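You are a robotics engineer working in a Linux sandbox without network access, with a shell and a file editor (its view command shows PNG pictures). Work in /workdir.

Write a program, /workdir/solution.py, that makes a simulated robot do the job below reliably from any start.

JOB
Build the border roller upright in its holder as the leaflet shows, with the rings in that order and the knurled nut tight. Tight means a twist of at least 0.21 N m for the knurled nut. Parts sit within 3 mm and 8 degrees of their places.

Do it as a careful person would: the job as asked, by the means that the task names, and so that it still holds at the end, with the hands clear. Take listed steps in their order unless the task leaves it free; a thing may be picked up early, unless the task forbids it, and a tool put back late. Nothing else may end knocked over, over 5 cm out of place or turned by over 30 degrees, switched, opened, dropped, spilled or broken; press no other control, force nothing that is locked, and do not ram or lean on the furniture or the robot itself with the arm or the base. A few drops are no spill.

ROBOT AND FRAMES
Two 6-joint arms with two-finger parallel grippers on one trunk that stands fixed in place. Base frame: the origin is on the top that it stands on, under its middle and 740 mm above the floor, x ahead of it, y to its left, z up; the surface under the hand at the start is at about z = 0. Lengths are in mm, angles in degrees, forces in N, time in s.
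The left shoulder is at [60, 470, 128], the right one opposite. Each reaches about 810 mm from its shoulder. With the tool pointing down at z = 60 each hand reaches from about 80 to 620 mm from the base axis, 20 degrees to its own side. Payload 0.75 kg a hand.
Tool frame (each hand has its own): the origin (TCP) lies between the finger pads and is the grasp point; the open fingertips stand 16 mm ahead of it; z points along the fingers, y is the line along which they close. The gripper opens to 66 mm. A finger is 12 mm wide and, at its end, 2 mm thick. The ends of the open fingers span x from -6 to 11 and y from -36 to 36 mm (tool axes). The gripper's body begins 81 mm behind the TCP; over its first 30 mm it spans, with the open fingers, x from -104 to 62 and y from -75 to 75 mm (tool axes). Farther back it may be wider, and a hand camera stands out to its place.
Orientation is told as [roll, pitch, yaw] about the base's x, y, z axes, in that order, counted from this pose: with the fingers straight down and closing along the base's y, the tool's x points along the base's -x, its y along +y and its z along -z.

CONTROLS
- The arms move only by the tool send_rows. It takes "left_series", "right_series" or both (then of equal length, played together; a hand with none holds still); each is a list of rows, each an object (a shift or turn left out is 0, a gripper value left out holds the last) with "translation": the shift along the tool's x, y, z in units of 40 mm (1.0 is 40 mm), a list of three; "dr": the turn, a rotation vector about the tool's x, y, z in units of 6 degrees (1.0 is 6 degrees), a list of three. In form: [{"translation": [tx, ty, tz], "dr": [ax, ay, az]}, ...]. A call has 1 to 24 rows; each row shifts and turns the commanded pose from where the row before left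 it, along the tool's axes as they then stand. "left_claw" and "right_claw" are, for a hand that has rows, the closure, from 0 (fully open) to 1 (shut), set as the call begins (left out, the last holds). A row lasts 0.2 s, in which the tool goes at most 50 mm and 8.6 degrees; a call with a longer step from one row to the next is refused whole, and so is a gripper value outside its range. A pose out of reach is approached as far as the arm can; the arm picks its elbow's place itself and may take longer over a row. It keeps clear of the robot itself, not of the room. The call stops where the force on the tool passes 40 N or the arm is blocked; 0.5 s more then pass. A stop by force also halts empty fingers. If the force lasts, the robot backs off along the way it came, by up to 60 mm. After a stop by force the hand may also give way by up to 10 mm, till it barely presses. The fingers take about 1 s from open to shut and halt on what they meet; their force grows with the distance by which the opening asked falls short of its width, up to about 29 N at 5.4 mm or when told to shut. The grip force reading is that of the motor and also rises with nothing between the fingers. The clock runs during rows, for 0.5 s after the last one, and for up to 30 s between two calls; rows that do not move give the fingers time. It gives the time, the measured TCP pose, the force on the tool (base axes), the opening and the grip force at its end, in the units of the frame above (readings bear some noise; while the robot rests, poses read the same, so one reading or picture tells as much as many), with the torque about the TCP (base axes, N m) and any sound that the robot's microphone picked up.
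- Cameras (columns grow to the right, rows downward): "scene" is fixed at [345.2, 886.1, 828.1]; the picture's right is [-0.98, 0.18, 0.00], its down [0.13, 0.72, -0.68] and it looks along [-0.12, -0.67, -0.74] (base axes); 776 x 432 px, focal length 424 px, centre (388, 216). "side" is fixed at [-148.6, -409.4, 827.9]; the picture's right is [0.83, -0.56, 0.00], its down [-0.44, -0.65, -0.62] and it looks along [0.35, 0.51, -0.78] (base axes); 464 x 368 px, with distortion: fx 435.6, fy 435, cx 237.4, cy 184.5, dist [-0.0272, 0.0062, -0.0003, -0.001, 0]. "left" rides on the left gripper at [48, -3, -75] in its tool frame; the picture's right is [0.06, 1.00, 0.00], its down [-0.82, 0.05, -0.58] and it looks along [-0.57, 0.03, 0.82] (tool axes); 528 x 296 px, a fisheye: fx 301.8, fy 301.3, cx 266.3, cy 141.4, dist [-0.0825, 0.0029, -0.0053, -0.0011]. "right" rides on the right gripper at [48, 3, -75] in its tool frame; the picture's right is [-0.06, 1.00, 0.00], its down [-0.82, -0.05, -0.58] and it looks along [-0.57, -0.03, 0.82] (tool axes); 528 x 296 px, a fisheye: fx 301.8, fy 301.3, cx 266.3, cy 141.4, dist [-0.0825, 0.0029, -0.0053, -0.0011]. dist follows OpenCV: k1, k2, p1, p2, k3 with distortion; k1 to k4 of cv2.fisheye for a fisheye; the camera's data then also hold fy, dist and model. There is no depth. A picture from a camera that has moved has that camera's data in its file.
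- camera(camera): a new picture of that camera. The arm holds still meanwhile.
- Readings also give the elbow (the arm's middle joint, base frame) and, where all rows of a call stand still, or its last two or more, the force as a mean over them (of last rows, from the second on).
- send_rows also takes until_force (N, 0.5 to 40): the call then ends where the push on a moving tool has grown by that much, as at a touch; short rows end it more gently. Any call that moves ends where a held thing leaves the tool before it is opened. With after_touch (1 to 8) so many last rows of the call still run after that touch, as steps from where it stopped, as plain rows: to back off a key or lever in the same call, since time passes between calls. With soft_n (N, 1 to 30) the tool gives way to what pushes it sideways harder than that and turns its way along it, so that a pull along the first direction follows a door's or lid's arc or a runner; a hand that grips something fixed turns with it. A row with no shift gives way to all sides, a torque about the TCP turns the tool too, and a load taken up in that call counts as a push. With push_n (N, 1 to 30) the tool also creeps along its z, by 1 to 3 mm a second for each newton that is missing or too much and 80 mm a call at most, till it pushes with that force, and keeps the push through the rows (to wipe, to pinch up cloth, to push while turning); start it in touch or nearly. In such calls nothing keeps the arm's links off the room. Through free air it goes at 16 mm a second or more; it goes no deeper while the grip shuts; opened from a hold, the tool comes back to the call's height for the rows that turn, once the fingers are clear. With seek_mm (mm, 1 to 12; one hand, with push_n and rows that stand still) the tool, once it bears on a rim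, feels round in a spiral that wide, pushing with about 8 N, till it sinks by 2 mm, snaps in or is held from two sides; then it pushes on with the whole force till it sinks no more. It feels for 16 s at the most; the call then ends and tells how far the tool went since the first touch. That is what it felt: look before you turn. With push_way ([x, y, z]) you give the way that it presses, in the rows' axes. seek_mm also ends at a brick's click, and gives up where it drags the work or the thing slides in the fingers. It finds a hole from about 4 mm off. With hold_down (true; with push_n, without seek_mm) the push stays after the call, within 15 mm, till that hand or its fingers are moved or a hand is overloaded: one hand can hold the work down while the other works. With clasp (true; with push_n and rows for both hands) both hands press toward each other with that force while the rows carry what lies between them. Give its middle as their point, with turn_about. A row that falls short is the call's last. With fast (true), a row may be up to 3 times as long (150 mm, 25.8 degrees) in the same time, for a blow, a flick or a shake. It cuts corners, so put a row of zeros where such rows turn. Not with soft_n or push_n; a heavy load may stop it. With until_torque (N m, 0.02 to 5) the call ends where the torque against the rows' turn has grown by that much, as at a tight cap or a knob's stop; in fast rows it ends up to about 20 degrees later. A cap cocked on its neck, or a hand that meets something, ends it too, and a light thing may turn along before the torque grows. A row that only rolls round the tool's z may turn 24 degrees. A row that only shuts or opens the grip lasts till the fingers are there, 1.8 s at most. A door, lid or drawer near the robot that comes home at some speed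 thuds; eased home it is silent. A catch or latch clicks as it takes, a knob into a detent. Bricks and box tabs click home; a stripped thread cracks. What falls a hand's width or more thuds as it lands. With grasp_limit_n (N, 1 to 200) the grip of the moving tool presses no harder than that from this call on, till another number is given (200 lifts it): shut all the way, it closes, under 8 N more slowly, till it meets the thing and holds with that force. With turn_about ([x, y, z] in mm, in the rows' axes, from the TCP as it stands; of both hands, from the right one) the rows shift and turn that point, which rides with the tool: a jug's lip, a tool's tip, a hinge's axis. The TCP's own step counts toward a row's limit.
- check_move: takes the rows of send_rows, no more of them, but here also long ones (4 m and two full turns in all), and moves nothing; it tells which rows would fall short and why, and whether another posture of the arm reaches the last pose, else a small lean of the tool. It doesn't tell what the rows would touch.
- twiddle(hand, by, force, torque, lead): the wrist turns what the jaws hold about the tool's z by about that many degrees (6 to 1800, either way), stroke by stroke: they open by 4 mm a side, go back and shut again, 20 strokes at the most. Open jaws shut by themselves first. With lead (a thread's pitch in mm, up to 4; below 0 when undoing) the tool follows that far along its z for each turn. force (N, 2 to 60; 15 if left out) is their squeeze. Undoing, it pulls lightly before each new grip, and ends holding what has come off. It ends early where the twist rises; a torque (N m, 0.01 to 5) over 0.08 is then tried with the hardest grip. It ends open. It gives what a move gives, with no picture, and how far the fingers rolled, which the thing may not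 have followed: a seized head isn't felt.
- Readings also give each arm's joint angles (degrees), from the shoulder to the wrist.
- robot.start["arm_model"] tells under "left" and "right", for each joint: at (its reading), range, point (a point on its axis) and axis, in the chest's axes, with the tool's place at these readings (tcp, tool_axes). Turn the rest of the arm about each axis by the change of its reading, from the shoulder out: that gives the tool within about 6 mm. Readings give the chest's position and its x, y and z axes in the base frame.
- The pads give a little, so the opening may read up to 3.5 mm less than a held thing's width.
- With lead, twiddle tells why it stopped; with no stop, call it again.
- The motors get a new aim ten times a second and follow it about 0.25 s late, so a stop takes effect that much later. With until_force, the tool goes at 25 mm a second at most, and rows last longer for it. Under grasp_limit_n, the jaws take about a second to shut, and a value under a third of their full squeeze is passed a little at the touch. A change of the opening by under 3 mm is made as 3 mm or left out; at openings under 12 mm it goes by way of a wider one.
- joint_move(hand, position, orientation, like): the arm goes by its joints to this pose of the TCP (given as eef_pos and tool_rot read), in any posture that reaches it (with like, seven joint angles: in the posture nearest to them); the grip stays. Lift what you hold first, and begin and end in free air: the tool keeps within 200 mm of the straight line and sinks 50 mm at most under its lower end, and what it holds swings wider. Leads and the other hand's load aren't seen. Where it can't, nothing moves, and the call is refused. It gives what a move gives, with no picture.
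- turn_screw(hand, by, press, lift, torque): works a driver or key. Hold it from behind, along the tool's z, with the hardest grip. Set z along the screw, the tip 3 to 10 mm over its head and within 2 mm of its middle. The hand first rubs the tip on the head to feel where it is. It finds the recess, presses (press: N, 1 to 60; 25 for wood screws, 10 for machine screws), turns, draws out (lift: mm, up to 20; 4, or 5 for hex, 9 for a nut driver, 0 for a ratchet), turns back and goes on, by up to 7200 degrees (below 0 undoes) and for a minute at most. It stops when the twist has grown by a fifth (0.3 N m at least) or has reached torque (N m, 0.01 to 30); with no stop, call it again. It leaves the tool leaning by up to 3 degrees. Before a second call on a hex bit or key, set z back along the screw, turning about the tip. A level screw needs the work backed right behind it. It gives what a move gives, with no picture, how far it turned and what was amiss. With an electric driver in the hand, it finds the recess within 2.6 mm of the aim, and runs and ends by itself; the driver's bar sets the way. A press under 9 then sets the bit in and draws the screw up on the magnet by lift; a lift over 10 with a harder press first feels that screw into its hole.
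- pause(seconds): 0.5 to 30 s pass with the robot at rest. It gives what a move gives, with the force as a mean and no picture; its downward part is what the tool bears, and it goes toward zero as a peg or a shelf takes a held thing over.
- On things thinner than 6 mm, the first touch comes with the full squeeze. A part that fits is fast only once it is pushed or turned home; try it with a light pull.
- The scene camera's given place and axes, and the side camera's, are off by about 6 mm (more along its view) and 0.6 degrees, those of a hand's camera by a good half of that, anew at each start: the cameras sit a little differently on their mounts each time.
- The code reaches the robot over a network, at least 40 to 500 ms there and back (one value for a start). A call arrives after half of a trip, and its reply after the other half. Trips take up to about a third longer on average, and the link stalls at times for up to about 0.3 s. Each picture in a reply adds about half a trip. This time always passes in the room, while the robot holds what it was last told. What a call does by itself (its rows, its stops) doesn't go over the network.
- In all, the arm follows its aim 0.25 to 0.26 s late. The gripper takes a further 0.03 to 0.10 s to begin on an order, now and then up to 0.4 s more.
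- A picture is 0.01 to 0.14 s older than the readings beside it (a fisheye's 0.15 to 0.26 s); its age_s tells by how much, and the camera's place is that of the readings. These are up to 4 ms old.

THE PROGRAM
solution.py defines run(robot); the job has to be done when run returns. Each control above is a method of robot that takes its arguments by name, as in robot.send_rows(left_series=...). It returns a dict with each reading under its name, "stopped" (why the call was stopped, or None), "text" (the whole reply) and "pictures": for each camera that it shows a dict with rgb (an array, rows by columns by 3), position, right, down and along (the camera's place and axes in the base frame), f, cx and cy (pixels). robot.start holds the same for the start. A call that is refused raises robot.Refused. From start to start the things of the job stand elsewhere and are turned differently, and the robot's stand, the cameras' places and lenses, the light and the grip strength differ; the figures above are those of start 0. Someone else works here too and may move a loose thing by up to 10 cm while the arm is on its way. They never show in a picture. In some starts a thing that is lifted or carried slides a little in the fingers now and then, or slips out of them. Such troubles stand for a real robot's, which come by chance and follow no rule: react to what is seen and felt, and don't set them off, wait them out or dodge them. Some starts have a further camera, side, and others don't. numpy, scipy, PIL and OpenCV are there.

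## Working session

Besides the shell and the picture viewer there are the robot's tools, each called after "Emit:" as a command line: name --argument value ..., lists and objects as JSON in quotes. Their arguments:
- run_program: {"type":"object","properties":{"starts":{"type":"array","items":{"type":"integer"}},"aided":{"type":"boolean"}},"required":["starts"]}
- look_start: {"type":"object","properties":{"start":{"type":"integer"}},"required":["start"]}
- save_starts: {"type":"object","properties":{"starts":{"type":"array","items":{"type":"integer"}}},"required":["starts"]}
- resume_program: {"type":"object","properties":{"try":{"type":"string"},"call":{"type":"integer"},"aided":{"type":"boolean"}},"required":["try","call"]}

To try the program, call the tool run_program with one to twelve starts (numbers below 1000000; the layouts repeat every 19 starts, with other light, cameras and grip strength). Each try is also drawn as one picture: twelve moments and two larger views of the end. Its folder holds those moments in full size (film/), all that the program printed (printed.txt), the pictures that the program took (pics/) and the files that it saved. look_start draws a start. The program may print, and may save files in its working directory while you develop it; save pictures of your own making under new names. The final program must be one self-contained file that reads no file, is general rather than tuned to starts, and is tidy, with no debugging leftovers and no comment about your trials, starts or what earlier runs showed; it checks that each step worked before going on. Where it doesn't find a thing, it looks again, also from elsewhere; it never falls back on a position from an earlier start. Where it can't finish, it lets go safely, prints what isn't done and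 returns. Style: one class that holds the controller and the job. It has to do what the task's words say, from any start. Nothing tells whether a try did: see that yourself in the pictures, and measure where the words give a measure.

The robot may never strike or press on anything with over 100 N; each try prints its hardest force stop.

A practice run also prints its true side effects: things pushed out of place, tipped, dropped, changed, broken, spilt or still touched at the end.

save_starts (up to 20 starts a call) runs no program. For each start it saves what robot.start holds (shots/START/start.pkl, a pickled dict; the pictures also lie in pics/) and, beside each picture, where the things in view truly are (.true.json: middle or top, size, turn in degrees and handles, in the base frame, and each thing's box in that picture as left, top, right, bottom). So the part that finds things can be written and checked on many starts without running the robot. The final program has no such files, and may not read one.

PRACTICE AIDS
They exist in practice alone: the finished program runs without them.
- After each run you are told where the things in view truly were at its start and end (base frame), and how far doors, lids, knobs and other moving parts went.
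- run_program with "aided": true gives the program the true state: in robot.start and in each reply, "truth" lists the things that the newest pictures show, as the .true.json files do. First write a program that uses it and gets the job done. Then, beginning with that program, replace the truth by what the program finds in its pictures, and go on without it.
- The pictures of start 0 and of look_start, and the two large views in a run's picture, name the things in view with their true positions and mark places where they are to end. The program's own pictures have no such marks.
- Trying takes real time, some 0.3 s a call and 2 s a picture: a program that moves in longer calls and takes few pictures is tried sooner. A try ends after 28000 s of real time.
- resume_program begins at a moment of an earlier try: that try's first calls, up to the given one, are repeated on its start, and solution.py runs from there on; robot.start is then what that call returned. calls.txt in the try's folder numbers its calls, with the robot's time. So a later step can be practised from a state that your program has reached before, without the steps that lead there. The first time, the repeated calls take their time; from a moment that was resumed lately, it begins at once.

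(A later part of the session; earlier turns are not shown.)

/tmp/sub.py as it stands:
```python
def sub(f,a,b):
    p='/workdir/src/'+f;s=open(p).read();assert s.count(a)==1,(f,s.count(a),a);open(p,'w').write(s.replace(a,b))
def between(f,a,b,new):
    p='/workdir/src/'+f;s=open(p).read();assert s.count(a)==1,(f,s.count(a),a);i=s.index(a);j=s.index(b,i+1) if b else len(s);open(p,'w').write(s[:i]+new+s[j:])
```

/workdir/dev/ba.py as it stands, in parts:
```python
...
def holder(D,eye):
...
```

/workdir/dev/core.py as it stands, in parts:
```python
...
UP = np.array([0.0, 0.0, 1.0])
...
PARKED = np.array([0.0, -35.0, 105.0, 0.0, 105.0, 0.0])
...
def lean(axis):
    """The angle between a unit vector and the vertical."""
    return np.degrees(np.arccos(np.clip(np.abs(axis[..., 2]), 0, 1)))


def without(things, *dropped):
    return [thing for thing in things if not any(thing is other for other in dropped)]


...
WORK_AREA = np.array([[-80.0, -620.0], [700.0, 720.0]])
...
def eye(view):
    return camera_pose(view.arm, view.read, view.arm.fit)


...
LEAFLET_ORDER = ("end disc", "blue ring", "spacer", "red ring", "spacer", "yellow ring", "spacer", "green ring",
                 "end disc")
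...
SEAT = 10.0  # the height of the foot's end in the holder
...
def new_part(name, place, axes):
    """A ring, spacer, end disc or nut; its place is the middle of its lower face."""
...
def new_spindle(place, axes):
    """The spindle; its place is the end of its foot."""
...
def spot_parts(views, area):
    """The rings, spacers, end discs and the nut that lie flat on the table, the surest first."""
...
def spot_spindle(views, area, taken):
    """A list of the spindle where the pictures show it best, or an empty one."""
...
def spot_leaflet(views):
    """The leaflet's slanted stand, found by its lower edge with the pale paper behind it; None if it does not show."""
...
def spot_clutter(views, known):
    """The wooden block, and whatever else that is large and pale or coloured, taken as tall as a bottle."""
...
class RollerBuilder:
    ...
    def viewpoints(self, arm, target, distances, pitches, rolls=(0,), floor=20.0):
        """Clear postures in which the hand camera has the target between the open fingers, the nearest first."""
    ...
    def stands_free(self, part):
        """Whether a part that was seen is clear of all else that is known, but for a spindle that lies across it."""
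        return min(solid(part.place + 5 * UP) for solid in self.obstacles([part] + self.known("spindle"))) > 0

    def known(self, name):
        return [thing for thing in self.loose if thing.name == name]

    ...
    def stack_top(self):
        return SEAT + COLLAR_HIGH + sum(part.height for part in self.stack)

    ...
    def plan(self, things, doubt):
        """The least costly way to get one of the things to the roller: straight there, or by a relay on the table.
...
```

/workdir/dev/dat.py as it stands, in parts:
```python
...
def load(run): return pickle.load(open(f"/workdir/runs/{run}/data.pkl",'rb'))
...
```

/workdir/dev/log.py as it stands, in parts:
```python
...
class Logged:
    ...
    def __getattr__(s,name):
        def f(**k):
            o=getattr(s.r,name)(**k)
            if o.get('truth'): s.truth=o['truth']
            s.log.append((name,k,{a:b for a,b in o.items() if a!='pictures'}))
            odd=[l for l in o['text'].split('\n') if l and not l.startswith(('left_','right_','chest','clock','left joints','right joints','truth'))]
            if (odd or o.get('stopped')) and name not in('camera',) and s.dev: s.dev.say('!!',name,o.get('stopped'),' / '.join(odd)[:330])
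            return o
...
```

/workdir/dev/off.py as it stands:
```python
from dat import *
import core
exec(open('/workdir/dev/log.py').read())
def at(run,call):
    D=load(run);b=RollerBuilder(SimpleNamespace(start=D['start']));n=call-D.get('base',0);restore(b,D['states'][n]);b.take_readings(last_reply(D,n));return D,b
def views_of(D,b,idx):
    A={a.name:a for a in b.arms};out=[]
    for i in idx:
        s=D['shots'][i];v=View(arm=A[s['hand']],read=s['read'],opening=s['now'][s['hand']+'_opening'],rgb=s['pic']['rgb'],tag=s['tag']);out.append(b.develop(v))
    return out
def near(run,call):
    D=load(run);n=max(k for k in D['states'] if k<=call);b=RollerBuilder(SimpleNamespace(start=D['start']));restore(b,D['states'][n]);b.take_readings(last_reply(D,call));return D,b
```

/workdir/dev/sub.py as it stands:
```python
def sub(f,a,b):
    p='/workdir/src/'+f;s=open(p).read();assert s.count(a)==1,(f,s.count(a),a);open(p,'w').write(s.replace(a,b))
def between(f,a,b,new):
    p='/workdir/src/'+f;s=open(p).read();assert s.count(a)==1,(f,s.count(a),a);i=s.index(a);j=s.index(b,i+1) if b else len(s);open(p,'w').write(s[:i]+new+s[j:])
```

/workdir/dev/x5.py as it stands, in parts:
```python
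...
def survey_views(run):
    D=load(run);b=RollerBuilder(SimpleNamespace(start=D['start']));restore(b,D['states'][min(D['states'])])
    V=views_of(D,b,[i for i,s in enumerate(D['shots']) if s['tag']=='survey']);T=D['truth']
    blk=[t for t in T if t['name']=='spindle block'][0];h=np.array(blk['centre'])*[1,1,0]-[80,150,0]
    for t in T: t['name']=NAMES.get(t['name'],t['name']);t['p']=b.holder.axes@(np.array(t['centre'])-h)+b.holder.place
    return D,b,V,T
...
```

View /tmp/m.png

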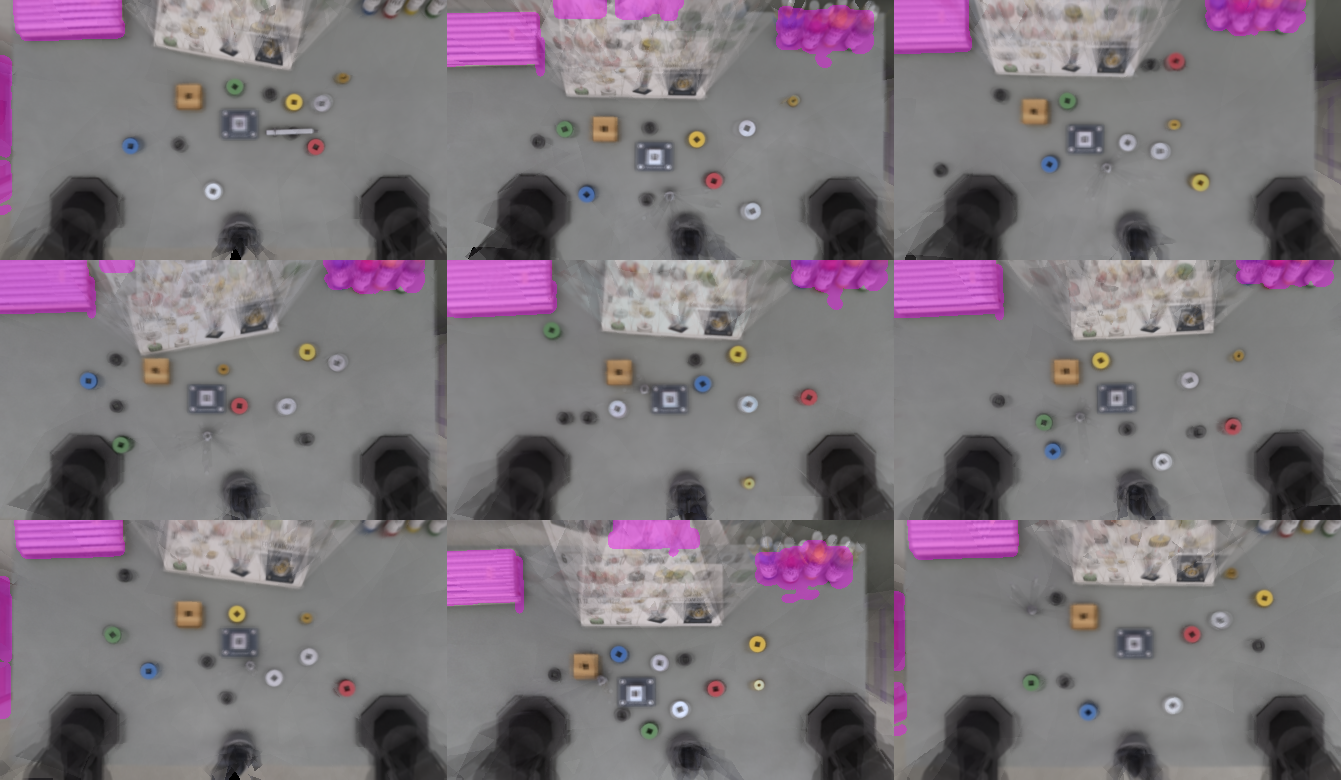

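```bash
cd /workdir/dev; cat > y5.py <<'E'
from x5 import *
def show(w): return '%s %.1f lean %.0f'%(w.arm.name[0],w.cost,lean((w.thing.axes@w.grip[1])[:,2]))+(' ->%s'%w.relay[0][:2].round() if w.relay else '')
for run in sys.argv[1:]:
    D,b,V,T=survey_views(run);V=V[:30]
    P=spot_parts(V,WORK_AREA);lf=spot_leaflet(V);cl=spot_clutter(V,[p for p in P if p.score>1.4]+[b.holder,lf]);b.fixtures=[b.holder,lf,cl];b.loose=P
    b.loose=[p for p in P if b.stands_free(p)];b.loose+=spot_spindle(V,WORK_AREA,b.loose+b.fixtures);out=[]
    for a in b.arms: a.read=a.aim=PARKED.copy()
    for name in ['spindle',*LEAFLET_ORDER,'nut']:
        if not b.known(name): continue
        for k in range(3):
            w=b.plan(b.known(name),0);out.append(name+': '+show(w))
            if not w.relay: break
            w.thing.place,w.thing.axes=w.relay
        b.loose=without(b.loose,w.thing)
        if name=='spindle': b.spindle=new_spindle(b.holder.place+SEAT*UP,np.eye(3));b.fixtures.append(b.spindle)
        else:
            b.stack.append(new_part(name,b.holder.place+b.stack_top()*UP,np.eye(3)))
            out[-1]+=' v%s'%[len(b.viewpoints(a,b.holder.place+b.stack_top()*UP,(170,200,230),(-25,-15,-5,65,75),(-20,0,20))) for a in b.arms]
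    print(run,'; '.join(out))
E
python3 y5.py 017_start24 017_start25 017_start30 017_start19
```

```text
017_start24 spindle: l 0.0 lean 0; end disc: l 0.6 lean 0 v[423, 276]; blue ring: l 0.9 lean 10 v[447, 304]; spacer: l 0.6 lean 0 v[472, 317]; red ring: r 1.2 lean 10 v[478, 316]; spacer: l 2.2 lean 0 v[517, 341]; yellow ring: r 1.4 lean 10 v[505, 334]; spacer: l 3.6 lean 10 v[499, 334]; green ring: l 2.1 lean 10 v[487, 324]; end disc: r 3.6 lean 10 v[474, 318]; nut: r 9.9 lean 0 ->[150.  40.]; nut: l 3.2 lean 0 v[463, 303]
017_start25 spindle: r 5.0 lean 40; end disc: l 1.3 lean 10 v[353, 347]; blue ring: l 0.9 lean 10 v[383, 381]; spacer: l 1.3 lean 10 v[406, 392]; red ring: r 0.9 lean 10 v[399, 390]; spacer: r 2.1 lean 0 v[425, 424]; yellow ring: r 1.4 lean 10 v[419, 411]; green ring: l 2.7 lean 10 v[405, 399]; end disc: r 3.0 lean 0 v[399, 394]; nut: r 3.3 lean 0 v[389, 388]
017_start30 spindle: l 0.0 lean 0; end disc: l 0.6 lean 0 v[476, 126]; blue ring: l 0.2 lean 0 v[506, 141]; spacer: l 0.6 lean 0 v[528, 147]; red ring: l 0.3 lean 0 v[544, 150]; spacer: l 2.0 lean 0 v[600, 164]; yellow ring: r 6.9 lean 30 v[595, 156]; spacer: l 3.2 lean 0 v[591, 154]; green ring: l 1.3 lean 0 v[593, 144]; end disc: l 3.0 lean 0 v[581, 137]; nut: r 10.0 lean 0 ->[190.   0.]; nut: l 3.2 lean 0 v[571, 123]
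017_start19 spindle: l 0.0 lean 0; end disc: l 0.6 lean 0 v[533, 157]; blue ring: l 0.2 lean 0 v[561, 171]; spacer: l 0.6 lean 0 v[578, 183]; red ring: r 8.7 lean 30 v[584, 182]; spacer: l 2.6 lean 0 v[642, 192]; yellow ring: l 6.9 lean 30 v[628, 177]; spacer: r 9.2 lean 30 v[617, 166]; green ring: l 0.8 lean 0 v[602, 148]; end disc: l 3.5 lean 0 v[589, 140]; nut: r 10.1 lean 0 ->[150.  80.]; nut: l 3.3 lean 0 v[574, 137]
```

Emit:
run_program --starts '[25,28,32,33,34,35,36,37,29,31]' --aided true

```text
start 25: the program ran to its end; ended at 1079 s after 671 calls; force stops 0; side effects: none; picture: runs/018_start25/film.png
truly, at the start (base frame, mm): spindle middle [305.0, -158.0, 17.0], turned -90.0 degrees; end disc middle [124.0, 81.0, 5.0], turned 162.0 degrees; dot ring middle [263.0, 328.0, 8.0], turned -100.0 degrees; spacer middle [304.0, -162.0, 5.0], turned 92.0 degrees; diamond ring middle [259.0, -230.0, 8.0], turned -119.0 degrees; spacer middle [424.0, -94.0, 5.0], turned 3.0 degrees; bar ring middle [396.0, -165.0, 8.0], turned -7.0 degrees; spacer middle [267.0, 184.0, 5.0], turned 27.0 degrees; cross ring middle [444.0, 13.0, 8.0], turned 54.0 degrees; end disc middle [393.0, -249.0, 5.0], turned -91.0 degrees; knurled nut middle [471.0, -314.0, 6.0], turned 82.0 degrees; spindle block middle [410.0, 150.0, 16.0], turned -90.0 degrees; leaflet middle [631.0, 32.0, 133.0], turned -101.0 degrees; sealed dye bottle middle [700.0, -400.0, 55.0], turned -93.0 degrees; sealed dye bottle middle [688.0, -465.0, 55.0], turned -92.0 degrees
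truly, at the end (base frame, mm): spindle middle [330.0, 0.0, 89.0], turned -3.0 degrees; end disc middle [330.0, 0.0, 45.0], turned 88.0 degrees; dot ring middle [330.0, 0.0, 58.0], turned -2.0 degrees; spacer middle [330.0, 0.0, 122.0], turned 87.0 degrees; diamond ring middle [330.0, 0.0, 84.0], turned -93.0 degrees; spacer middle [330.0, 0.0, 71.0], turned 87.0 degrees; bar ring middle [330.0, 0.0, 109.0], turned -3.0 degrees; spacer middle [330.0, 0.0, 96.0], turned -93.0 degrees; cross ring middle [330.0, 0.0, 135.0], turned 89.0 degrees; end disc middle [330.0, 0.0, 148.0], turned -2.0 degrees; knurled nut middle [330.0, 0.0, 159.0], turned 142.0 degrees

start 28: the program ran to its end; ended at 1287 s after 632 calls; force stops 0; side effects: none; picture: runs/018_start28/film.png
truly, at the start (base frame, mm): spindle middle [419.0, -14.0, 79.0], turned -120.0 degrees; end disc middle [315.0, -434.0, 5.0], turned 23.0 degrees; dot ring middle [421.0, 325.0, 8.0], turned -134.0 degrees; spacer middle [446.0, -278.0, 5.0], turned 94.0 degrees; diamond ring middle [377.0, -221.0, 8.0], turned -110.0 degrees; spacer middle [288.0, 396.0, 5.0], turned -31.0 degrees; bar ring middle [228.0, -13.0, 8.0], turned 72.0 degrees; spacer middle [296.0, 176.0, 5.0], turned -133.0 degrees; cross ring middle [142.0, 47.0, 8.0], turned 35.0 degrees; end disc middle [392.0, -106.0, 5.0], turned 37.0 degrees; knurled nut middle [474.0, -217.0, 6.0], turned -17.0 degrees; spindle block middle [410.0, 150.0, 16.0], turned -90.0 degrees; leaflet middle [629.0, -66.0, 133.0], turned -86.0 degrees; sealed dye bottle middle [700.0, -400.0, 55.0], turned -93.0 degrees
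truly, at the end (base frame, mm): spindle middle [330.0, 0.0, 89.0], turned -89.0 degrees; end disc middle [329.0, 0.0, 148.0], turned -178.0 degrees; dot ring middle [329.0, 0.0, 58.0], turned 91.0 degrees; spacer middle [330.0, 0.0, 71.0], turned 92.0 degrees; diamond ring middle [330.0, 0.0, 84.0], turned 1.0 degrees; spacer middle [330.0, 0.0, 122.0], turned -178.0 degrees; bar ring middle [330.0, 0.0, 110.0], turned 92.0 degrees; spacer middle [330.0, 0.0, 97.0], turned 91.0 degrees; cross ring middle [330.0, 0.0, 135.0], turned -178.0 degrees; end disc middle [330.0, 0.0, 45.0], turned 180.0 degrees; knurled nut middle [474.0, -217.0, 6.0], turned -17.0 degrees
Stopped: the nut is out of reach. Not done: nut.

start 32: the program ran to its end; ended at 1147 s after 644 calls; force stops 0; side effects: none; picture: runs/018_start32/film.png
truly, at the start (base frame, mm): spindle middle [261.0, 235.0, 79.0], turned -137.0 degrees; end disc middle [267.0, -29.0, 5.0], turned 19.0 degrees; dot ring middle [213.0, 356.0, 8.0], turned 178.0 degrees; spacer middle [164.0, 5.0, 5.0], turned -69.0 degrees; diamond ring middle [498.0, -138.0, 8.0], turned -27.0 degrees; spacer middle [485.0, 356.0, 5.0], turned 115.0 degrees; bar ring middle [104.0, -194.0, 8.0], turned -37.0 degrees; spacer middle [359.0, 533.0, 5.0], turned -73.0 degrees; cross ring middle [401.0, 118.0, 8.0], turned 31.0 degrees; end disc middle [330.0, -110.0, 5.0], turned -83.0 degrees; knurled nut middle [358.0, -217.0, 6.0], turned 1.0 degrees; spindle block middle [410.0, 250.0, 16.0], turned -90.0 degrees; leaflet middle [639.0, 130.0, 133.0], turned -88.0 degrees; sealed dye bottle middle [700.0, -300.0, 55.0], turned -93.0 degrees
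truly, at the end (base frame, mm): spindle middle [330.0, 100.0, 89.0], turned 177.0 degrees; end disc middle [330.0, 100.0, 45.0], turned -5.0 degrees; dot ring middle [330.0, 100.0, 58.0], turned 86.0 degrees; spacer middle [330.0, 100.0, 96.0], turned -4.0 degrees; diamond ring middle [330.0, 100.0, 83.0], turned -94.0 degrees; spacer middle [330.0, 100.0, 122.0], turned 86.0 degrees; bar ring middle [330.0, 100.0, 109.0], turned -5.0 degrees; spacer middle [330.0, 100.0, 71.0], turned 176.0 degrees; cross ring middle [330.0, 100.0, 135.0], turned -5.0 degrees; end disc middle [330.0, 100.0, 148.0], turned -93.0 degrees; knurled nut middle [330.0, 100.0, 159.0], turned -55.0 degrees; spindle block middle [410.0, 250.0, 16.0], turned -90.0 degrees

start 33: the program ran to its end; ended at 1172 s after 614 calls; force stops 0; side effects: none; picture: runs/018_start33/film.png
truly, at the start (base frame, mm): spindle middle [116.0, 115.0, 79.0], turned -113.0 degrees; end disc middle [247.0, -185.0, 5.0], turned 89.0 degrees; dot ring middle [459.0, 235.0, 8.0], turned 159.0 degrees; spacer middle [442.0, -435.0, 5.0], turned -17.0 degrees; diamond ring middle [252.0, -363.0, 8.0], turned 71.0 degrees; spacer middle [156.0, 271.0, 5.0], turned 139.0 degrees; bar ring middle [333.0, -264.0, 8.0], turned 85.0 degrees; spacer middle [370.0, 273.0, 5.0], turned 164.0 degrees; cross ring middle [177.0, -92.0, 8.0], turned -125.0 degrees; end disc middle [42.0, -243.0, 5.0], turned -100.0 degrees; knurled nut middle [348.0, -365.0, 6.0], turned 113.0 degrees; striped fabric bolt middle [620.0, 450.0, 25.0], turned 2.0 degrees; leaflet middle [575.0, -131.0, 133.0], turned -94.0 degrees; sealed dye bottle middle [650.0, -450.0, 55.0], turned -93.0 degrees; sealed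 dye bottle middle [638.0, -515.0, 55.0], turned -92.0 degrees; sealed dye bottle middle [650.0, -580.0, 55.0], turned -84.0 degrees
truly, at the end (base frame, mm): spindle middle [280.0, -50.0, 89.0], turned -3.0 degrees; end disc middle [280.0, -50.0, 45.0], turned 86.0 degrees; dot ring middle [280.0, -50.0, 58.0], turned 177.0 degrees; spacer middle [280.0, -50.0, 71.0], turned -4.0 degrees; diamond ring middle [280.0, -50.0, 84.0], turned 86.0 degrees; spacer middle [280.0, -50.0, 123.0], turned 86.0 degrees; bar ring middle [280.0, -50.0, 110.0], turned 86.0 degrees; spacer middle [280.0, -50.0, 97.0], turned -4.0 degrees; cross ring middle [280.0, -50.0, 136.0], turned -95.0 degrees; end disc middle [280.0, -50.0, 148.0], turned 176.0 degrees; knurled nut middle [280.0, -50.0, 160.0], turned -175.0 degrees

start 34: the program ran to its end; ended at 1028 s after 633 calls; force stops 0; side effects: none; picture: runs/018_start34/film.png
truly, at the start (base frame, mm): spindle middle [343.0, -85.0, 79.0], turned 5.0 degrees; end disc middle [139.0, -38.0, 5.0], turned 13.0 degrees; dot ring middle [268.0, 329.0, 8.0], turned -163.0 degrees; spacer middle [348.0, -146.0, 5.0], turned 56.0 degrees; diamond ring middle [172.0, -235.0, 8.0], turned 65.0 degrees; spacer middle [146.0, 278.0, 5.0], turned -153.0 degrees; bar ring middle [339.0, 68.0, 8.0], turned -90.0 degrees; spacer middle [199.0, 476.0, 5.0], turned -99.0 degrees; cross ring middle [184.0, 171.0, 8.0], turned -119.0 degrees; end disc middle [325.0, -300.0, 5.0], turned -3.0 degrees; knurled nut middle [268.0, -94.0, 6.0], turned 88.0 degrees; leaflet middle [520.0, -27.0, 133.0], turned -96.0 degrees; spindle block middle [310.0, 200.0, 16.0], turned -90.0 degrees; sealed dye bottle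 middle [600.0, -350.0, 55.0], turned -93.0 degrees; sealed dye bottle middle [588.0, -415.0, 55.0], turned -92.0 degrees
truly, at the end (base frame, mm): spindle middle [230.0, 50.0, 89.0], turned -3.0 degrees; end disc middle [230.0, 50.0, 45.0], turned -4.0 degrees; dot ring middle [230.0, 50.0, 58.0], turned 176.0 degrees; spacer middle [230.0, 50.0, 97.0], turned 86.0 degrees; diamond ring middle [230.0, 50.0, 84.0], turned -4.0 degrees; spacer middle [230.0, 50.0, 71.0], turned 176.0 degrees; bar ring middle [230.0, 50.0, 110.0], turned -94.0 degrees; spacer middle [230.0, 50.0, 123.0], turned -94.0 degrees; cross ring middle [230.0, 50.0, 135.0], turned -95.0 degrees; end disc middle [230.0, 50.0, 148.0], turned -5.0 degrees; knurled nut middle [230.0, 50.0, 160.0], turned -109.0 degrees; spindle block middle [310.0, 200.0, 16.0], turned -90.0 degrees; sealed dye bottle middle [588.0, -415.0, 55.0], turned -92.0 degrees; striped fabric bolt middle [570.0, 550.0, 25.0], turned 2.0 degrees; sealed dye bottle middle [588.0, -545.0, 55.0], turned -99.0 degrees

start 35: the program ran to its end; ended at 1173 s after 668 calls; force stops 0; side effects: none; picture: runs/018_start35/film.png
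truly, at the start (base frame, mm): spindle middle [287.0, 328.0, 79.0], turned 87.0 degrees; end disc middle [148.0, -145.0, 5.0], turned -178.0 degrees; dot ring middle [185.0, 397.0, 8.0], turned 139.0 degrees; spacer middle [506.0, -160.0, 5.0], turned -155.0 degrees; diamond ring middle [130.0, -222.0, 8.0], turned -149.0 degrees; spacer middle [230.0, 130.0, 5.0], turned 28.0 degrees; bar ring middle [253.0, -112.0, 8.0], turned -45.0 degrees; spacer middle [375.0, 434.0, 5.0], turned 81.0 degrees; cross ring middle [433.0, 333.0, 8.0], turned -114.0 degrees; end disc middle [290.0, -228.0, 5.0], turned -163.0 degrees; knurled nut middle [374.0, -385.0, 6.0], turned 131.0 degrees; spindle block middle [360.0, 200.0, 16.0], turned -90.0 degrees; leaflet middle [591.0, 99.0, 133.0], turned -91.0 degrees; sealed dye bottle middle [650.0, -350.0, 55.0], turned -93.0 degrees
truly, at the end (base frame, mm): spindle middle [280.0, 50.0, 89.0], turned 87.0 degrees; end disc middle [280.0, 50.0, 45.0], turned -2.0 degrees; dot ring middle [280.0, 50.0, 58.0], turned 88.0 degrees; spacer middle [280.0, 50.0, 122.0], turned 179.0 degrees; diamond ring middle [280.0, 50.0, 83.0], turned -91.0 degrees; spacer middle [280.0, 50.0, 96.0], turned 89.0 degrees; bar ring middle [280.0, 50.0, 109.0], turned 179.0 degrees; spacer middle [280.0, 50.0, 71.0], turned -1.0 degrees; cross ring middle [280.0, 50.0, 135.0], turned 180.0 degrees; end disc middle [280.0, 50.0, 148.0], turned -1.0 degrees; knurled nut middle [280.0, 50.0, 159.0], turned -68.0 degrees; spindle block middle [360.0, 200.0, 16.0], turned -90.0 degrees

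start 36: the program ran to its end; ended at 1309 s after 669 calls; force stops 0; side effects: none; picture: runs/018_start36/film.png
truly, at the start (base frame, mm): spindle middle [477.0, 326.0, 79.0], turned 12.0 degrees; end disc middle [422.0, -251.0, 5.0], turned 108.0 degrees; dot ring middle [225.0, 39.0, 8.0], turned -19.0 degrees; spacer middle [349.0, -89.0, 5.0], turned 140.0 degrees; diamond ring middle [425.0, -344.0, 8.0], turned 135.0 degrees; spacer middle [197.0, 309.0, 5.0], turned 144.0 degrees; bar ring middle [366.0, -168.0, 8.0], turned 62.0 degrees; spacer middle [360.0, 249.0, 5.0], turned -175.0 degrees; cross ring middle [407.0, 21.0, 8.0], turned 54.0 degrees; end disc middle [272.0, -216.0, 5.0], turned 128.0 degrees; knurled nut middle [527.0, -286.0, 6.0], turned 107.0 degrees; spindle block middle [410.0, 150.0, 16.0], turned -90.0 degrees; leaflet middle [634.0, -21.0, 133.0], turned -92.0 degrees
truly, at the end (base frame, mm): spindle middle [330.0, 0.0, 89.0], turned -3.0 degrees; end disc middle [330.0, 0.0, 148.0], turned -92.0 degrees; dot ring middle [330.0, 0.0, 58.0], turned -3.0 degrees; spacer middle [330.0, 0.0, 122.0], turned 178.0 degrees; diamond ring middle [330.0, 0.0, 84.0], turned 176.0 degrees; spacer middle [330.0, 0.0, 71.0], turned 87.0 degrees; bar ring middle [330.0, 0.0, 109.0], turned 86.0 degrees; spacer middle [330.0, 0.0, 96.0], turned 86.0 degrees; cross ring middle [330.0, 0.0, 135.0], turned 88.0 degrees; end disc middle [330.0, 0.0, 45.0], turned 88.0 degrees; knurled nut middle [330.0, 0.0, 159.0], turned -155.0 degrees

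start 37: the program ran to its end; ended at 1272 s after 716 calls; force stops 1, the hardest at 40 N; side effects: none; picture: runs/018_start37/film.png
truly, at the start (base frame, mm): spindle middle [123.0, 288.0, 79.0], turned -101.0 degrees; end disc middle [173.0, -83.0, 5.0], turned 175.0 degrees; dot ring middle [134.0, 139.0, 8.0], turned 111.0 degrees; spacer middle [260.0, -152.0, 5.0], turned 144.0 degrees; diamond ring middle [456.0, -303.0, 8.0], turned -122.0 degrees; spacer middle [412.0, 70.0, 5.0], turned 115.0 degrees; bar ring middle [351.0, -183.0, 8.0], turned 90.0 degrees; spacer middle [348.0, -22.0, 5.0], turned 23.0 degrees; cross ring middle [320.0, 294.0, 8.0], turned -171.0 degrees; end disc middle [206.0, 51.0, 5.0], turned -96.0 degrees; knurled nut middle [172.0, -322.0, 6.0], turned -87.0 degrees; spindle block middle [360.0, 200.0, 16.0], turned -90.0 degrees; leaflet middle [585.0, 71.0, 133.0], turned -80.0 degrees; sealed dye bottle middle [650.0, -350.0, 55.0], turned -93.0 degrees
truly, at the end (base frame, mm): spindle middle [280.0, 50.0, 89.0], turned -90.0 degrees; end disc middle [280.0, 50.0, 45.0], turned 179.0 degrees; dot ring middle [279.0, 50.0, 58.0], turned 89.0 degrees; spacer middle [280.0, 50.0, 122.0], turned -90.0 degrees; diamond ring middle [279.0, 50.0, 84.0], turned 90.0 degrees; spacer middle [280.0, 50.0, 97.0], turned 90.0 degrees; bar ring middle [280.0, 50.0, 110.0], turned 180.0 degrees; spacer middle [280.0, 50.0, 71.0], turned -1.0 degrees; cross ring middle [280.0, 50.0, 135.0], turned 180.0 degrees; end disc middle [280.0, 50.0, 148.0], turned -90.0 degrees; knurled nut middle [290.0, 49.0, 169.0], turned 91.0 degrees; spindle block middle [360.0, 200.0, 16.0], turned -90.0 degrees
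Stopped: no nut was found. Not done: nut.

start 29: the program ran to its end; ended at 1053 s after 598 calls; force stops 0; side effects: none; picture: runs/018_start29/film.png
truly, at the start (base frame, mm): spindle middle [545.0, 226.0, 79.0], turned 119.0 degrees; end disc middle [461.0, -341.0, 5.0], turned -123.0 degrees; dot ring middle [250.0, 300.0, 8.0], turned 91.0 degrees; spacer middle [403.0, -55.0, 5.0], turned 88.0 degrees; diamond ring middle [323.0, -156.0, 8.0], turned 157.0 degrees; spacer middle [407.0, -153.0, 5.0], turned 39.0 degrees; bar ring middle [246.0, 76.0, 8.0], turned 174.0 degrees; spacer middle [379.0, 300.0, 5.0], turned -125.0 degrees; cross ring middle [176.0, 171.0, 8.0], turned 157.0 degrees; end disc middle [199.0, -68.0, 5.0], turned -50.0 degrees; knurled nut middle [287.0, -260.0, 6.0], turned -42.0 degrees; spindle block middle [410.0, 150.0, 16.0], turned -90.0 degrees; leaflet middle [630.0, -71.0, 133.0], turned -83.0 degrees
truly, at the end (base frame, mm): spindle middle [330.0, 0.0, 89.0], turned 87.0 degrees; end disc middle [330.0, 0.0, 148.0], turned -90.0 degrees; dot ring middle [330.0, 0.0, 58.0], turned 179.0 degrees; spacer middle [330.0, 0.0, 122.0], turned -2.0 degrees; diamond ring middle [330.0, 0.0, 84.0], turned 178.0 degrees; spacer middle [330.0, 0.0, 71.0], turned 88.0 degrees; bar ring middle [330.0, 0.0, 109.0], turned 177.0 degrees; spacer middle [330.0, 0.0, 96.0], turned -92.0 degrees; cross ring middle [330.0, 0.0, 135.0], turned 90.0 degrees; end disc middle [330.0, 0.0, 45.0], turned -90.0 degrees; knurled nut middle [330.0, 0.0, 159.0], turned 131.0 degrees

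start 31: the program ran to its end; ended at 1009 s after 644 calls; force stops 0; side effects: none; picture: runs/018_start31/film.png
truly, at the start (base frame, mm): spindle middle [132.0, 182.0, 79.0], turned 32.0 degrees; end disc middle [107.0, -285.0, 5.0], turned -111.0 degrees; dot ring middle [304.0, 61.0, 8.0], turned 80.0 degrees; spacer middle [247.0, -394.0, 5.0], turned 78.0 degrees; diamond ring middle [268.0, -205.0, 8.0], turned 72.0 degrees; spacer middle [434.0, -62.0, 5.0], turned -120.0 degrees; bar ring middle [555.0, -345.0, 8.0], turned -16.0 degrees; spacer middle [110.0, -56.0, 5.0], turned -61.0 degrees; cross ring middle [305.0, 292.0, 8.0], turned -29.0 degrees; end disc middle [232.0, -74.0, 5.0], turned -28.0 degrees; knurled nut middle [339.0, -177.0, 6.0], turned -93.0 degrees; spindle block middle [410.0, 50.0, 16.0], turned -90.0 degrees; leaflet middle [583.0, -40.0, 133.0], turned -88.0 degrees
truly, at the end (base frame, mm): spindle middle [330.0, -100.0, 89.0], turned 87.0 degrees; end disc middle [330.0, -100.0, 148.0], turned -96.0 degrees; dot ring middle [330.0, -100.0, 58.0], turned 85.0 degrees; spacer middle [330.0, -100.0, 122.0], turned 175.0 degrees; diamond ring middle [330.0, -100.0, 84.0], turned 86.0 degrees; spacer middle [330.0, -100.0, 71.0], turned -94.0 degrees; bar ring middle [330.0, -100.0, 110.0], turned -5.0 degrees; spacer middle [330.0, -100.0, 97.0], turned -95.0 degrees; cross ring middle [330.0, -100.0, 135.0], turned 175.0 degrees; end disc middle [330.0, -100.0, 45.0], turned -95.0 degrees; knurled nut middle [330.0, -100.0, 160.0], turned -64.0 degrees
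```

```bash
cd /workdir/runs; for s in 28 37; do echo "#### $s"; sed -n '/===== nut/,$p' 018_start$s/notes.txt | cut -c1-190 | head -70; done
```

```text
#### 28
[456|84] ===== nut
[456|84]  plan [ 479.2 -216.7    0. ] inf 1.4s
[470|88]  search [430. 110.   0.] (nut)
[483|92]  search [ 430. -110.    0.] (nut)
[498|96]  search [190. 110.   0.] (nut)
[513|100]  search [ 190. -110.    0.] (nut)
[528|104]  search [430. 330.   0.] (nut)
[543|108]  search [ 430. -330.    0.] (nut)
[558|112]  search [190. 330.   0.] (nut)
[573|116]  search [ 190. -330.    0.] (nut)
[586|120]  search [430. 560.   0.] (nut)
[600|124]  search [ 430. -560.    0.] (nut)
[615|128]  search [190. 560.   0.] (nut)
[630|132]  search [ 190. -560.    0.] (nut)
[632|132] real 1314.96 cpu 44.94
#### 37
[426|79] ===== nut
[426|79]  plan [ 168.5 -320.8    0. ] 9.72 2.4s right lean 10.00 relay [150.  40.   0.]
[430|80]   confirm True 1.00 [ 0.7 -0.1  0. ] TRUE-EST [-1.3  0.3  0. ] dyaw 3 tilt 0/0.0
[432|80]   settle 0 [0.5 0.7 0.2]
[433|80]   lower 1 z 17.82 [-1.3  0.7  0.1] F [2.  0.6 4.8]
[438|81]   measure_held True 31.00 moved [-0.6  3.6 -0.5] tilt [  8.3   0.6 -49.4] TRUE-EST [-1.2 -0.2 -0.1] dyaw 43 tilt 0/0.7
[438|81]  pick True
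[439|81]    !! send_rows stopped in row 19 (right hand): the force on the tool passed its limit at 40 N (the readings are from after the stop); the commanded pose is now the measured one sto
[440|81]    !! joint_move None stops so far: 1, the hardest at 40 N
[441|81]    !! send_rows stopped in row 7 (right hand): the arm was blocked (hand on something outside); the commanded pose is now the measured one stops so far: 2, the hardest at 40 N / sto
[442|81]    !! joint_move None stops so far: 2, the hardest at 40 N
[442|81]   travel FAILED right [74.1 38.4 65.7  8.9 78.  88.3] [76.5 39.3 65.9  9.3 77.3 74.2]
[442|81]  set_down False
[443|81]     !! send_rows None stops so far: 2, the hardest at 40 N
[444|81]     !! send_rows None stops so far: 2, the hardest at 40 N
[445|81]     !! send_rows None stops so far: 2, the hardest at 40 N
[445|81]    lower 1 z 15.97 [ 1.1 -0.9  0.7] F [ 0.3 -1.9  6.7]
[446|81]    !! send_rows None stops so far: 2, the hardest at 40 N
[447|81]    !! send_rows None stops so far: 2, the hardest at 40 N
[448|81]    !! send_rows None stops so far: 2, the hardest at 40 N
[448|81]   set_down True
[448|81]  empty_hand None
[448|81]  plan [150.  40.   0.] 3.03 1.0s left lean 0.00 relay None
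[449|81]    !! send_rows None stops so far: 2, the hardest at 40 N
[450|81]    !! send_rows None stops so far: 2, the hardest at 40 N
[451|81]    !! send_rows None stops so far: 2, the hardest at 40 N
[452|81]   !! send_rows None stops so far: 2, the hardest at 40 N
[453|82]   confirm True 0.93 [ 1.8 -1.1  0. ] TRUE-EST [-0.8 -0.4  0. ] dyaw 42 tilt 0/0.0
[454|82]   !! send_rows None stops so far: 2, the hardest at 40 N
[455|82]   !! send_rows None stops so far: 2, the hardest at 40 N
[456|82]    !! send_rows None stops so far: 2, the hardest at 40 N
[456|82]   settle 1 [ 1.3  0.4 -0.9]
[457|82]    !! send_rows None stops so far: 2, the hardest at 40 N
[457|82]   lower 1 z 17.50 [-1.5 -0.5  0.4] F [ 0.5 -1.3  4.5]
[458|82]   !! send_rows None stops so far: 2, the hardest at 40 N
[459|82]   !! send_rows None stops so far: 2, the hardest at 40 N
[460|82]   !! send_rows None stops so far: 2, the hardest at 40 N
[461|82]    !! send_rows None stops so far: 2, the hardest at 40 N
[462|83]   measure_held True 30.70 moved [ 0.4  2.6 -1.4] tilt [-0.7 -0.5 40.5] TRUE-EST [ 0.1 -0.1 -0.6] dyaw -7 tilt 0/1.0
[462|83]  pick True
[463|83]     !! send_rows None stops so far: 2, the hardest at 40 N
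[464|83]     !! send_rows None stops so far: 2, the hardest at 40 N
[465|84]    measure_held True 30.70 moved [-1.4  0.1  1.7] tilt [1.  0.4 0. ] TRUE-EST [-0.7 -0.7  1. ] dyaw -7 tilt 1/1.0
[466|84]    !! send_rows None stops so far: 2, the hardest at 40 N
[466|84]    settle 0 [-0.6 -0.1  0.2]
[466|84]   hover True [ 62.7  23.3  64.9   0.4  91.8 152.7]
[467|84]     !! send_rows None stops so far: 2, the hardest at 40 N
[468|84]     !! send_rows None stops so far: 2, the hardest at 40 N
[468|84]    lower 2 z 178.37 [-0.8 -4.1  1.1] F [ 4.2 -9.9 12.3]
[469|84]     !! send_rows None stops so far: 2, the hardest at 40 N
[470|84]     !! send_rows None stops so far: 2, the hardest at 40 N
[471|84]     !! send_rows None stops so far: 2, the hardest at 40 N
[472|84]     !! send_rows None stops so far: 2, the hardest at 40 N
[473|84]     !! send_rows None stops so far: 2, the hardest at 40 N
[474|84]     !! send_rows None stops so far: 2, the hardest at 40 N
[475|84]     !! send_rows None stops so far: 2, the hardest at 40 N
[476|84]     !! send_rows None stops so far: 2, the hardest at 40 N
[477|84]     !! send_rows None stops so far: 2, the hardest at 40 N
[477|84]    stroke (0.06,False)
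[478|84]     !! send_rows None stops so far: 2, the hardest at 40 N
[479|84]     !! send_rows None stops so far: 2, the hardest at 40 N
[480|84]      !! send_rows None stops so far: 2, the hardest at 40 N
[481|84]      !! send_rows None stops so far: 2, the hardest at 40 N
[481|84]     settle 2 [-0.1 -0.9  0.1]
[482|84]     !! send_rows None stops so far: 2, the hardest at 40 N
[483|84]     !! send_rows None stops so far: 2, the hardest at 40 N
[484|84]     !! send_rows None stops so far: 2, the hardest at 40 N
[484|84]     settle 0 [ 0.3 -0.7  0.4]
[485|84]     !! send_rows None stops so far: 2, the hardest at 40 N
[486|84]     !! send_rows None stops so far: 2, the hardest at 40 N
```

```bash
cd /workdir/runs; for s in 25 28 29 31 32 33 34 35 36 37; do echo "#### $s"; grep -E "FAILED|False|!!|tighten|search|empty_hand|Trace" 018_start$s/notes.txt | grep -v " stroke " | cut -c1-140 | head -14; grep height_over 018_start$s/notes.txt | awk '{printf "%s/%s ", $3,$5}'; echo; done
```

```text
#### 25
[160|41]   ease_in FAILED
[368|72]  search [430. 110.   0.] (end disc,nut,green ring)
[382|76]  search [ 430. -110.    0.] (end disc,nut,green ring,spacer)
[663|91]   tighten (7,0.42)
1.37/1 0.88/1 0.09/1 0.63/1 -1.46/1 1.22/1 -0.62/1 1.34/1 -1.00/1 -0.74/1 
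#### 28
[195|48]   confirm False 0.00 [5.3 1.9 0. ] TRUE-EST [35.3 78.5  0. ] dyaw -3 tilt 0/0.0
[209|52]   search [424.6 325.    0. ] (yellow ring,end disc,red ring,spacer,spacer,spacer,nut,green ring,blue ring)
[209|52]  pick False
[470|88]  search [430. 110.   0.] (nut)
[483|92]  search [ 430. -110.    0.] (nut)
[498|96]  search [190. 110.   0.] (nut)
[513|100]  search [ 190. -110.    0.] (nut)
[528|104]  search [430. 330.   0.] (nut)
[543|108]  search [ 430. -330.    0.] (nut)
[558|112]  search [190. 330.   0.] (nut)
[573|116]  search [ 190. -330.    0.] (nut)
[586|120]  search [430. 560.   0.] (nut)
[600|124]  search [ 430. -560.    0.] (nut)
[615|128]  search [190. 560.   0.] (nut)
0.13/1 1.39/1 -1.68/1 1.11/1 -0.36/1 0.38/1 -0.79/1 0.13/1 -0.56/1 
#### 29
[591|84]   tighten (8,0.30)
0.26/1 1.06/1 -0.57/1 1.23/1 -1.03/1 0.38/1 -1.24/1 -0.31/1 0.14/1 -0.06/1 
#### 31
[448|82]   confirm False 0.55 [-0.6 -1.8  0. ] TRUE-EST [1.8 1.  0. ] dyaw -4 tilt 0/0.0
[462|86]   search [ 350. -240.    0.] (nut)
[462|86]  pick False
[465|87]   confirm False 0.55 [-1.8 -0.7  0. ] TRUE-EST [2.1 0.6 0. ] dyaw 26 tilt 0/0.0
[479|91]   search [ 350.9 -240.7    0. ] (nut)
[479|91]  pick False
[637|94]   tighten (7,0.31)
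0.43/1 0.20/1 -0.53/1 1.45/1 -0.92/1 1.15/1 -0.84/1 0.73/1 -0.13/1 0.24/1 
#### 32
[587|84]     !! send_rows stopped in row 2 (left hand): the held thing left the tool; the commanded pose is now the measured one stopped in 
[637|84]   tighten (7,0.34)
-0.24/1 0.58/1 -0.23/1 0.79/1 -0.50/1 1.38/1 -0.71/1 0.45/1 -0.91/1 0.46/1 
#### 33
[202|48]   confirm False 0.60 [-0.7  1.   0. ] TRUE-EST [-2.5  0.5  0. ] dyaw 0 tilt 0/0.0
[216|52]   search [460.9 230.4   0. ] (red ring,end disc,nut,yellow ring,spacer,spacer,green ring,spacer,blue ring)
[216|52]  pick False
[607|87]   tighten (7,0.33)
0.68/1 0.42/1 0.01/1 1.18/1 -0.51/1 0.77/1 -1.07/1 0.14/1 -0.94/1 0.53/1 
#### 34
[377|72]   confirm False 0.00 [-1.5  6.3  0. ] TRUE-EST [-66.5  21.5   0. ] dyaw 3 tilt 0/0.0
[391|76]   search [184.8 171.4   0. ] (end disc,nut,green ring)
[391|76]  pick False
[626|89]   tighten (7,0.32)
-0.39/1 0.67/1 -0.38/1 2.00/1 -0.39/1 1.11/1 -1.31/1 1.25/1 -0.44/1 -0.71/1 
#### 35
[222|52]   search [181.5 397.2   0. ] (yellow ring,end disc,red ring,nut,spacer,spacer,spacer,green ring,blue ring)
[222|52]  pick False
[661|89]   tighten (7,0.33)
0.58/1 0.88/1 -0.34/1 0.68/1 -0.31/1 0.42/1 -1.16/1 -0.01/1 -0.07/1 -0.91/1 
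#### 36
[351|68]   confirm False 0.05 [-1.7 -5.4  0. ] TRUE-EST [-53.   -6.8   0. ] dyaw 3 tilt 0/0.0
[365|72]   search [351.7 -89.    0. ] (end disc,green ring,nut,spacer)
[365|72]  pick False
[661|87]   tighten (7,0.33)
0.70/1 0.41/1 0.53/1 1.49/1 -1.04/1 1.57/1 -0.83/1 1.15/1 -1.31/1 -0.73/1 
#### 37
[439|81]    !! send_rows stopped in row 19 (right hand): the force on the tool passed its limit at 40 N (the readings are from after the sto
[440|81]    !! joint_move None stops so far: 1, the hardest at 40 N
[441|81]    !! send_rows stopped in row 7 (right hand): the arm was blocked (hand on something outside); the commanded pose is now the measu
[442|81]    !! joint_move None stops so far: 2, the hardest at 40 N
[442|81]   travel FAILED right [74.1 38.4 65.7  8.9 78.  88.3] [76.5 39.3 65.9  9.3 77.3 74.2]
[442|81]  set_down False
[443|81]     !! send_rows None stops so far: 2, the hardest at 40 N
[444|81]     !! send_rows None stops so far: 2, the hardest at 40 N
[445|81]     !! send_rows None stops so far: 2, the hardest at 40 N
[446|81]    !! send_rows None stops so far: 2, the hardest at 40 N
[447|81]    !! send_rows None stops so far: 2, the hardest at 40 N
[448|81]    !! send_rows None stops so far: 2, the hardest at 40 N
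[448|81]  empty_hand None
[449|81]    !! send_rows None stops so far: 2, the hardest at 40 N
0.64/1 0.52/1 -0.95/1 0.26/1 -0.68/1 0.22/1 -1.41/1 1.58/1 -1.33/1 None/8 
```

```bash
cd /workdir/dev; python3 - <<'E'
from sub import *
p='/workdir/dev/log.py';s=open(p).read()
s=s.replace("'right joints','truth'))]","'right joints','truth','stops so far'))]");open(p,'w').write(s)
E
sed -n '/===== nut/,$p' ../runs/018_start37/notes.txt | grep -v "None stops so far" | cut -c1-210 | sed -n 20,90p
python3 - <<'E'
from off import *
D=load('018_start37')
for i in (438,439,440,441,442):
    n,k,o=D['log'][i];print(i+1,n,len(k.get('right_series',[])),o['right_eef_pos'],o['right_tool_rot'],o['right_ft_force'],o['right_torque'],o['right_joint angles'],o['right_elbow'],o['stopped'])
print(D['holder'],D['fits'])
E
```

```text
[462|83]  pick True
[465|84]    measure_held True 30.70 moved [-1.4  0.1  1.7] tilt [1.  0.4 0. ] TRUE-EST [-0.7 -0.7  1. ] dyaw -7 tilt 1/1.0
[466|84]    settle 0 [-0.6 -0.1  0.2]
[466|84]   hover True [ 62.7  23.3  64.9   0.4  91.8 152.7]
[468|84]    lower 2 z 178.37 [-0.8 -4.1  1.1] F [ 4.2 -9.9 12.3]
[477|84]    stroke (0.06,False)
[481|84]     settle 2 [-0.1 -0.9  0.1]
[484|84]     settle 0 [ 0.3 -0.7  0.4]
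[487|84]     settle 0 [-0.  -0.6  1.9]
[490|84]     settle 0 [-0.5 -0.2  2.1]
[491|84]    regrip False [  1.4  -0.3 176.9] 19.40 22.50
[491|84]   tighten (1,0.06)
[521|92]    height_over_stack None views 8 TRUE-EST [10. -1.  9.] dyaw 1 tilt 90/0.0
[534|96]    search [277.4  53.1 159.5] ()
[534|96]   check_stack False
[534|96]  screw_on False
[550|100]  search [190. 110.   0.] ()
[564|104]  search [430. 110.   0.] ()
[579|108]  search [ 190. -110.    0.] ()
[593|112]  search [ 430. -110.    0.] ()
[610|116]  search [190. 330.   0.] ()
[624|120]  search [430. 330.   0.] ()
[640|124]  search [ 190. -330.    0.] ()
[654|128]  search [ 430. -330.    0.] ()
[669|132]  search [190. 560.   0.] ()
[684|136]  search [430. 560.   0.] ()
[699|140]  search [ 190. -560.    0.] ()
[714|144]  search [ 430. -560.    0.] ()
[716|144] real 1454.76 cpu 52.10
439 send_rows 19 [173.8, 36.7, 56.7] [-0.5, 7.0, -11.3] [1.1, 5.4, 1.3] [0.65, -0.62, -0.5] [74.6, 37.9, 0.0, 66.2, 7.2, 77.0, 84.2] [120.8, -247.0, 327.9] stopped in row 19 (right hand): the force on the tool passed its limit at 40 N (the readings are from after the stop); the commanded pose is now the measured one
440 joint_move 0 [174.5, 36.5, 56.7] [-0.6, 7.0, -11.9] [1.4, 4.6, 0.5] [-0.08, 0.05, -0.14] [74.6, 37.9, 0.0, 66.2, 7.2, 77.0, 84.8] [120.8, -247.0, 327.9] None
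441 send_rows 7 [175.3, 37.8, 55.3] [-0.5, 7.0, -12.1] [-0.2, -3.9, 1.0] [0.61, -0.58, -0.37] [74.5, 38.2, 0.0, 66.0, 7.2, 76.8, 84.8] [122.2, -245.9, 326.8] stopped in row 7 (right hand): the arm was blocked (hand on something outside); the commanded pose is now the measured one
442 joint_move 0 [175.8, 37.8, 55.3] [-0.5, 7.0, -12.6] [1.8, 5.3, -0.6] [-0.03, 0.09, -0.1] [74.5, 38.2, 0.0, 66.0, 7.2, 76.8, 85.3] [122.2, -245.9, 326.8] None
443 send_rows 24 [161.1, 42.2, 106.8] [-2.4, 4.9, 63.0] [-1.2, -8.4, -1.1] [-0.15, 0.11, 0.0] [79.2, 40.8, 0.0, 51.2, -0.9, 93.4, 16.0] [105.1, -232.8, 316.1] None
(array([275.9,  51.5,   0. ]), array([[ 1., -0.,  0.],
       [ 0.,  1.,  0.],
       [ 0.,  0.,  1.]])) [array([ 0. ,  0.2, -0.1, -0.3,  1.2,  0.6, -0.5,  0.7,  0.6, -1. ,  1.6,  4.1, -0.3, -0.1, -0.1]), array([-0.4,  0.2, -0.3,  1.8,  1.2,  3. ,  0.5, -0.7,  0.5,  1.7,  2.1, -3.3,  0.2,  0.2,  0.2])]
```

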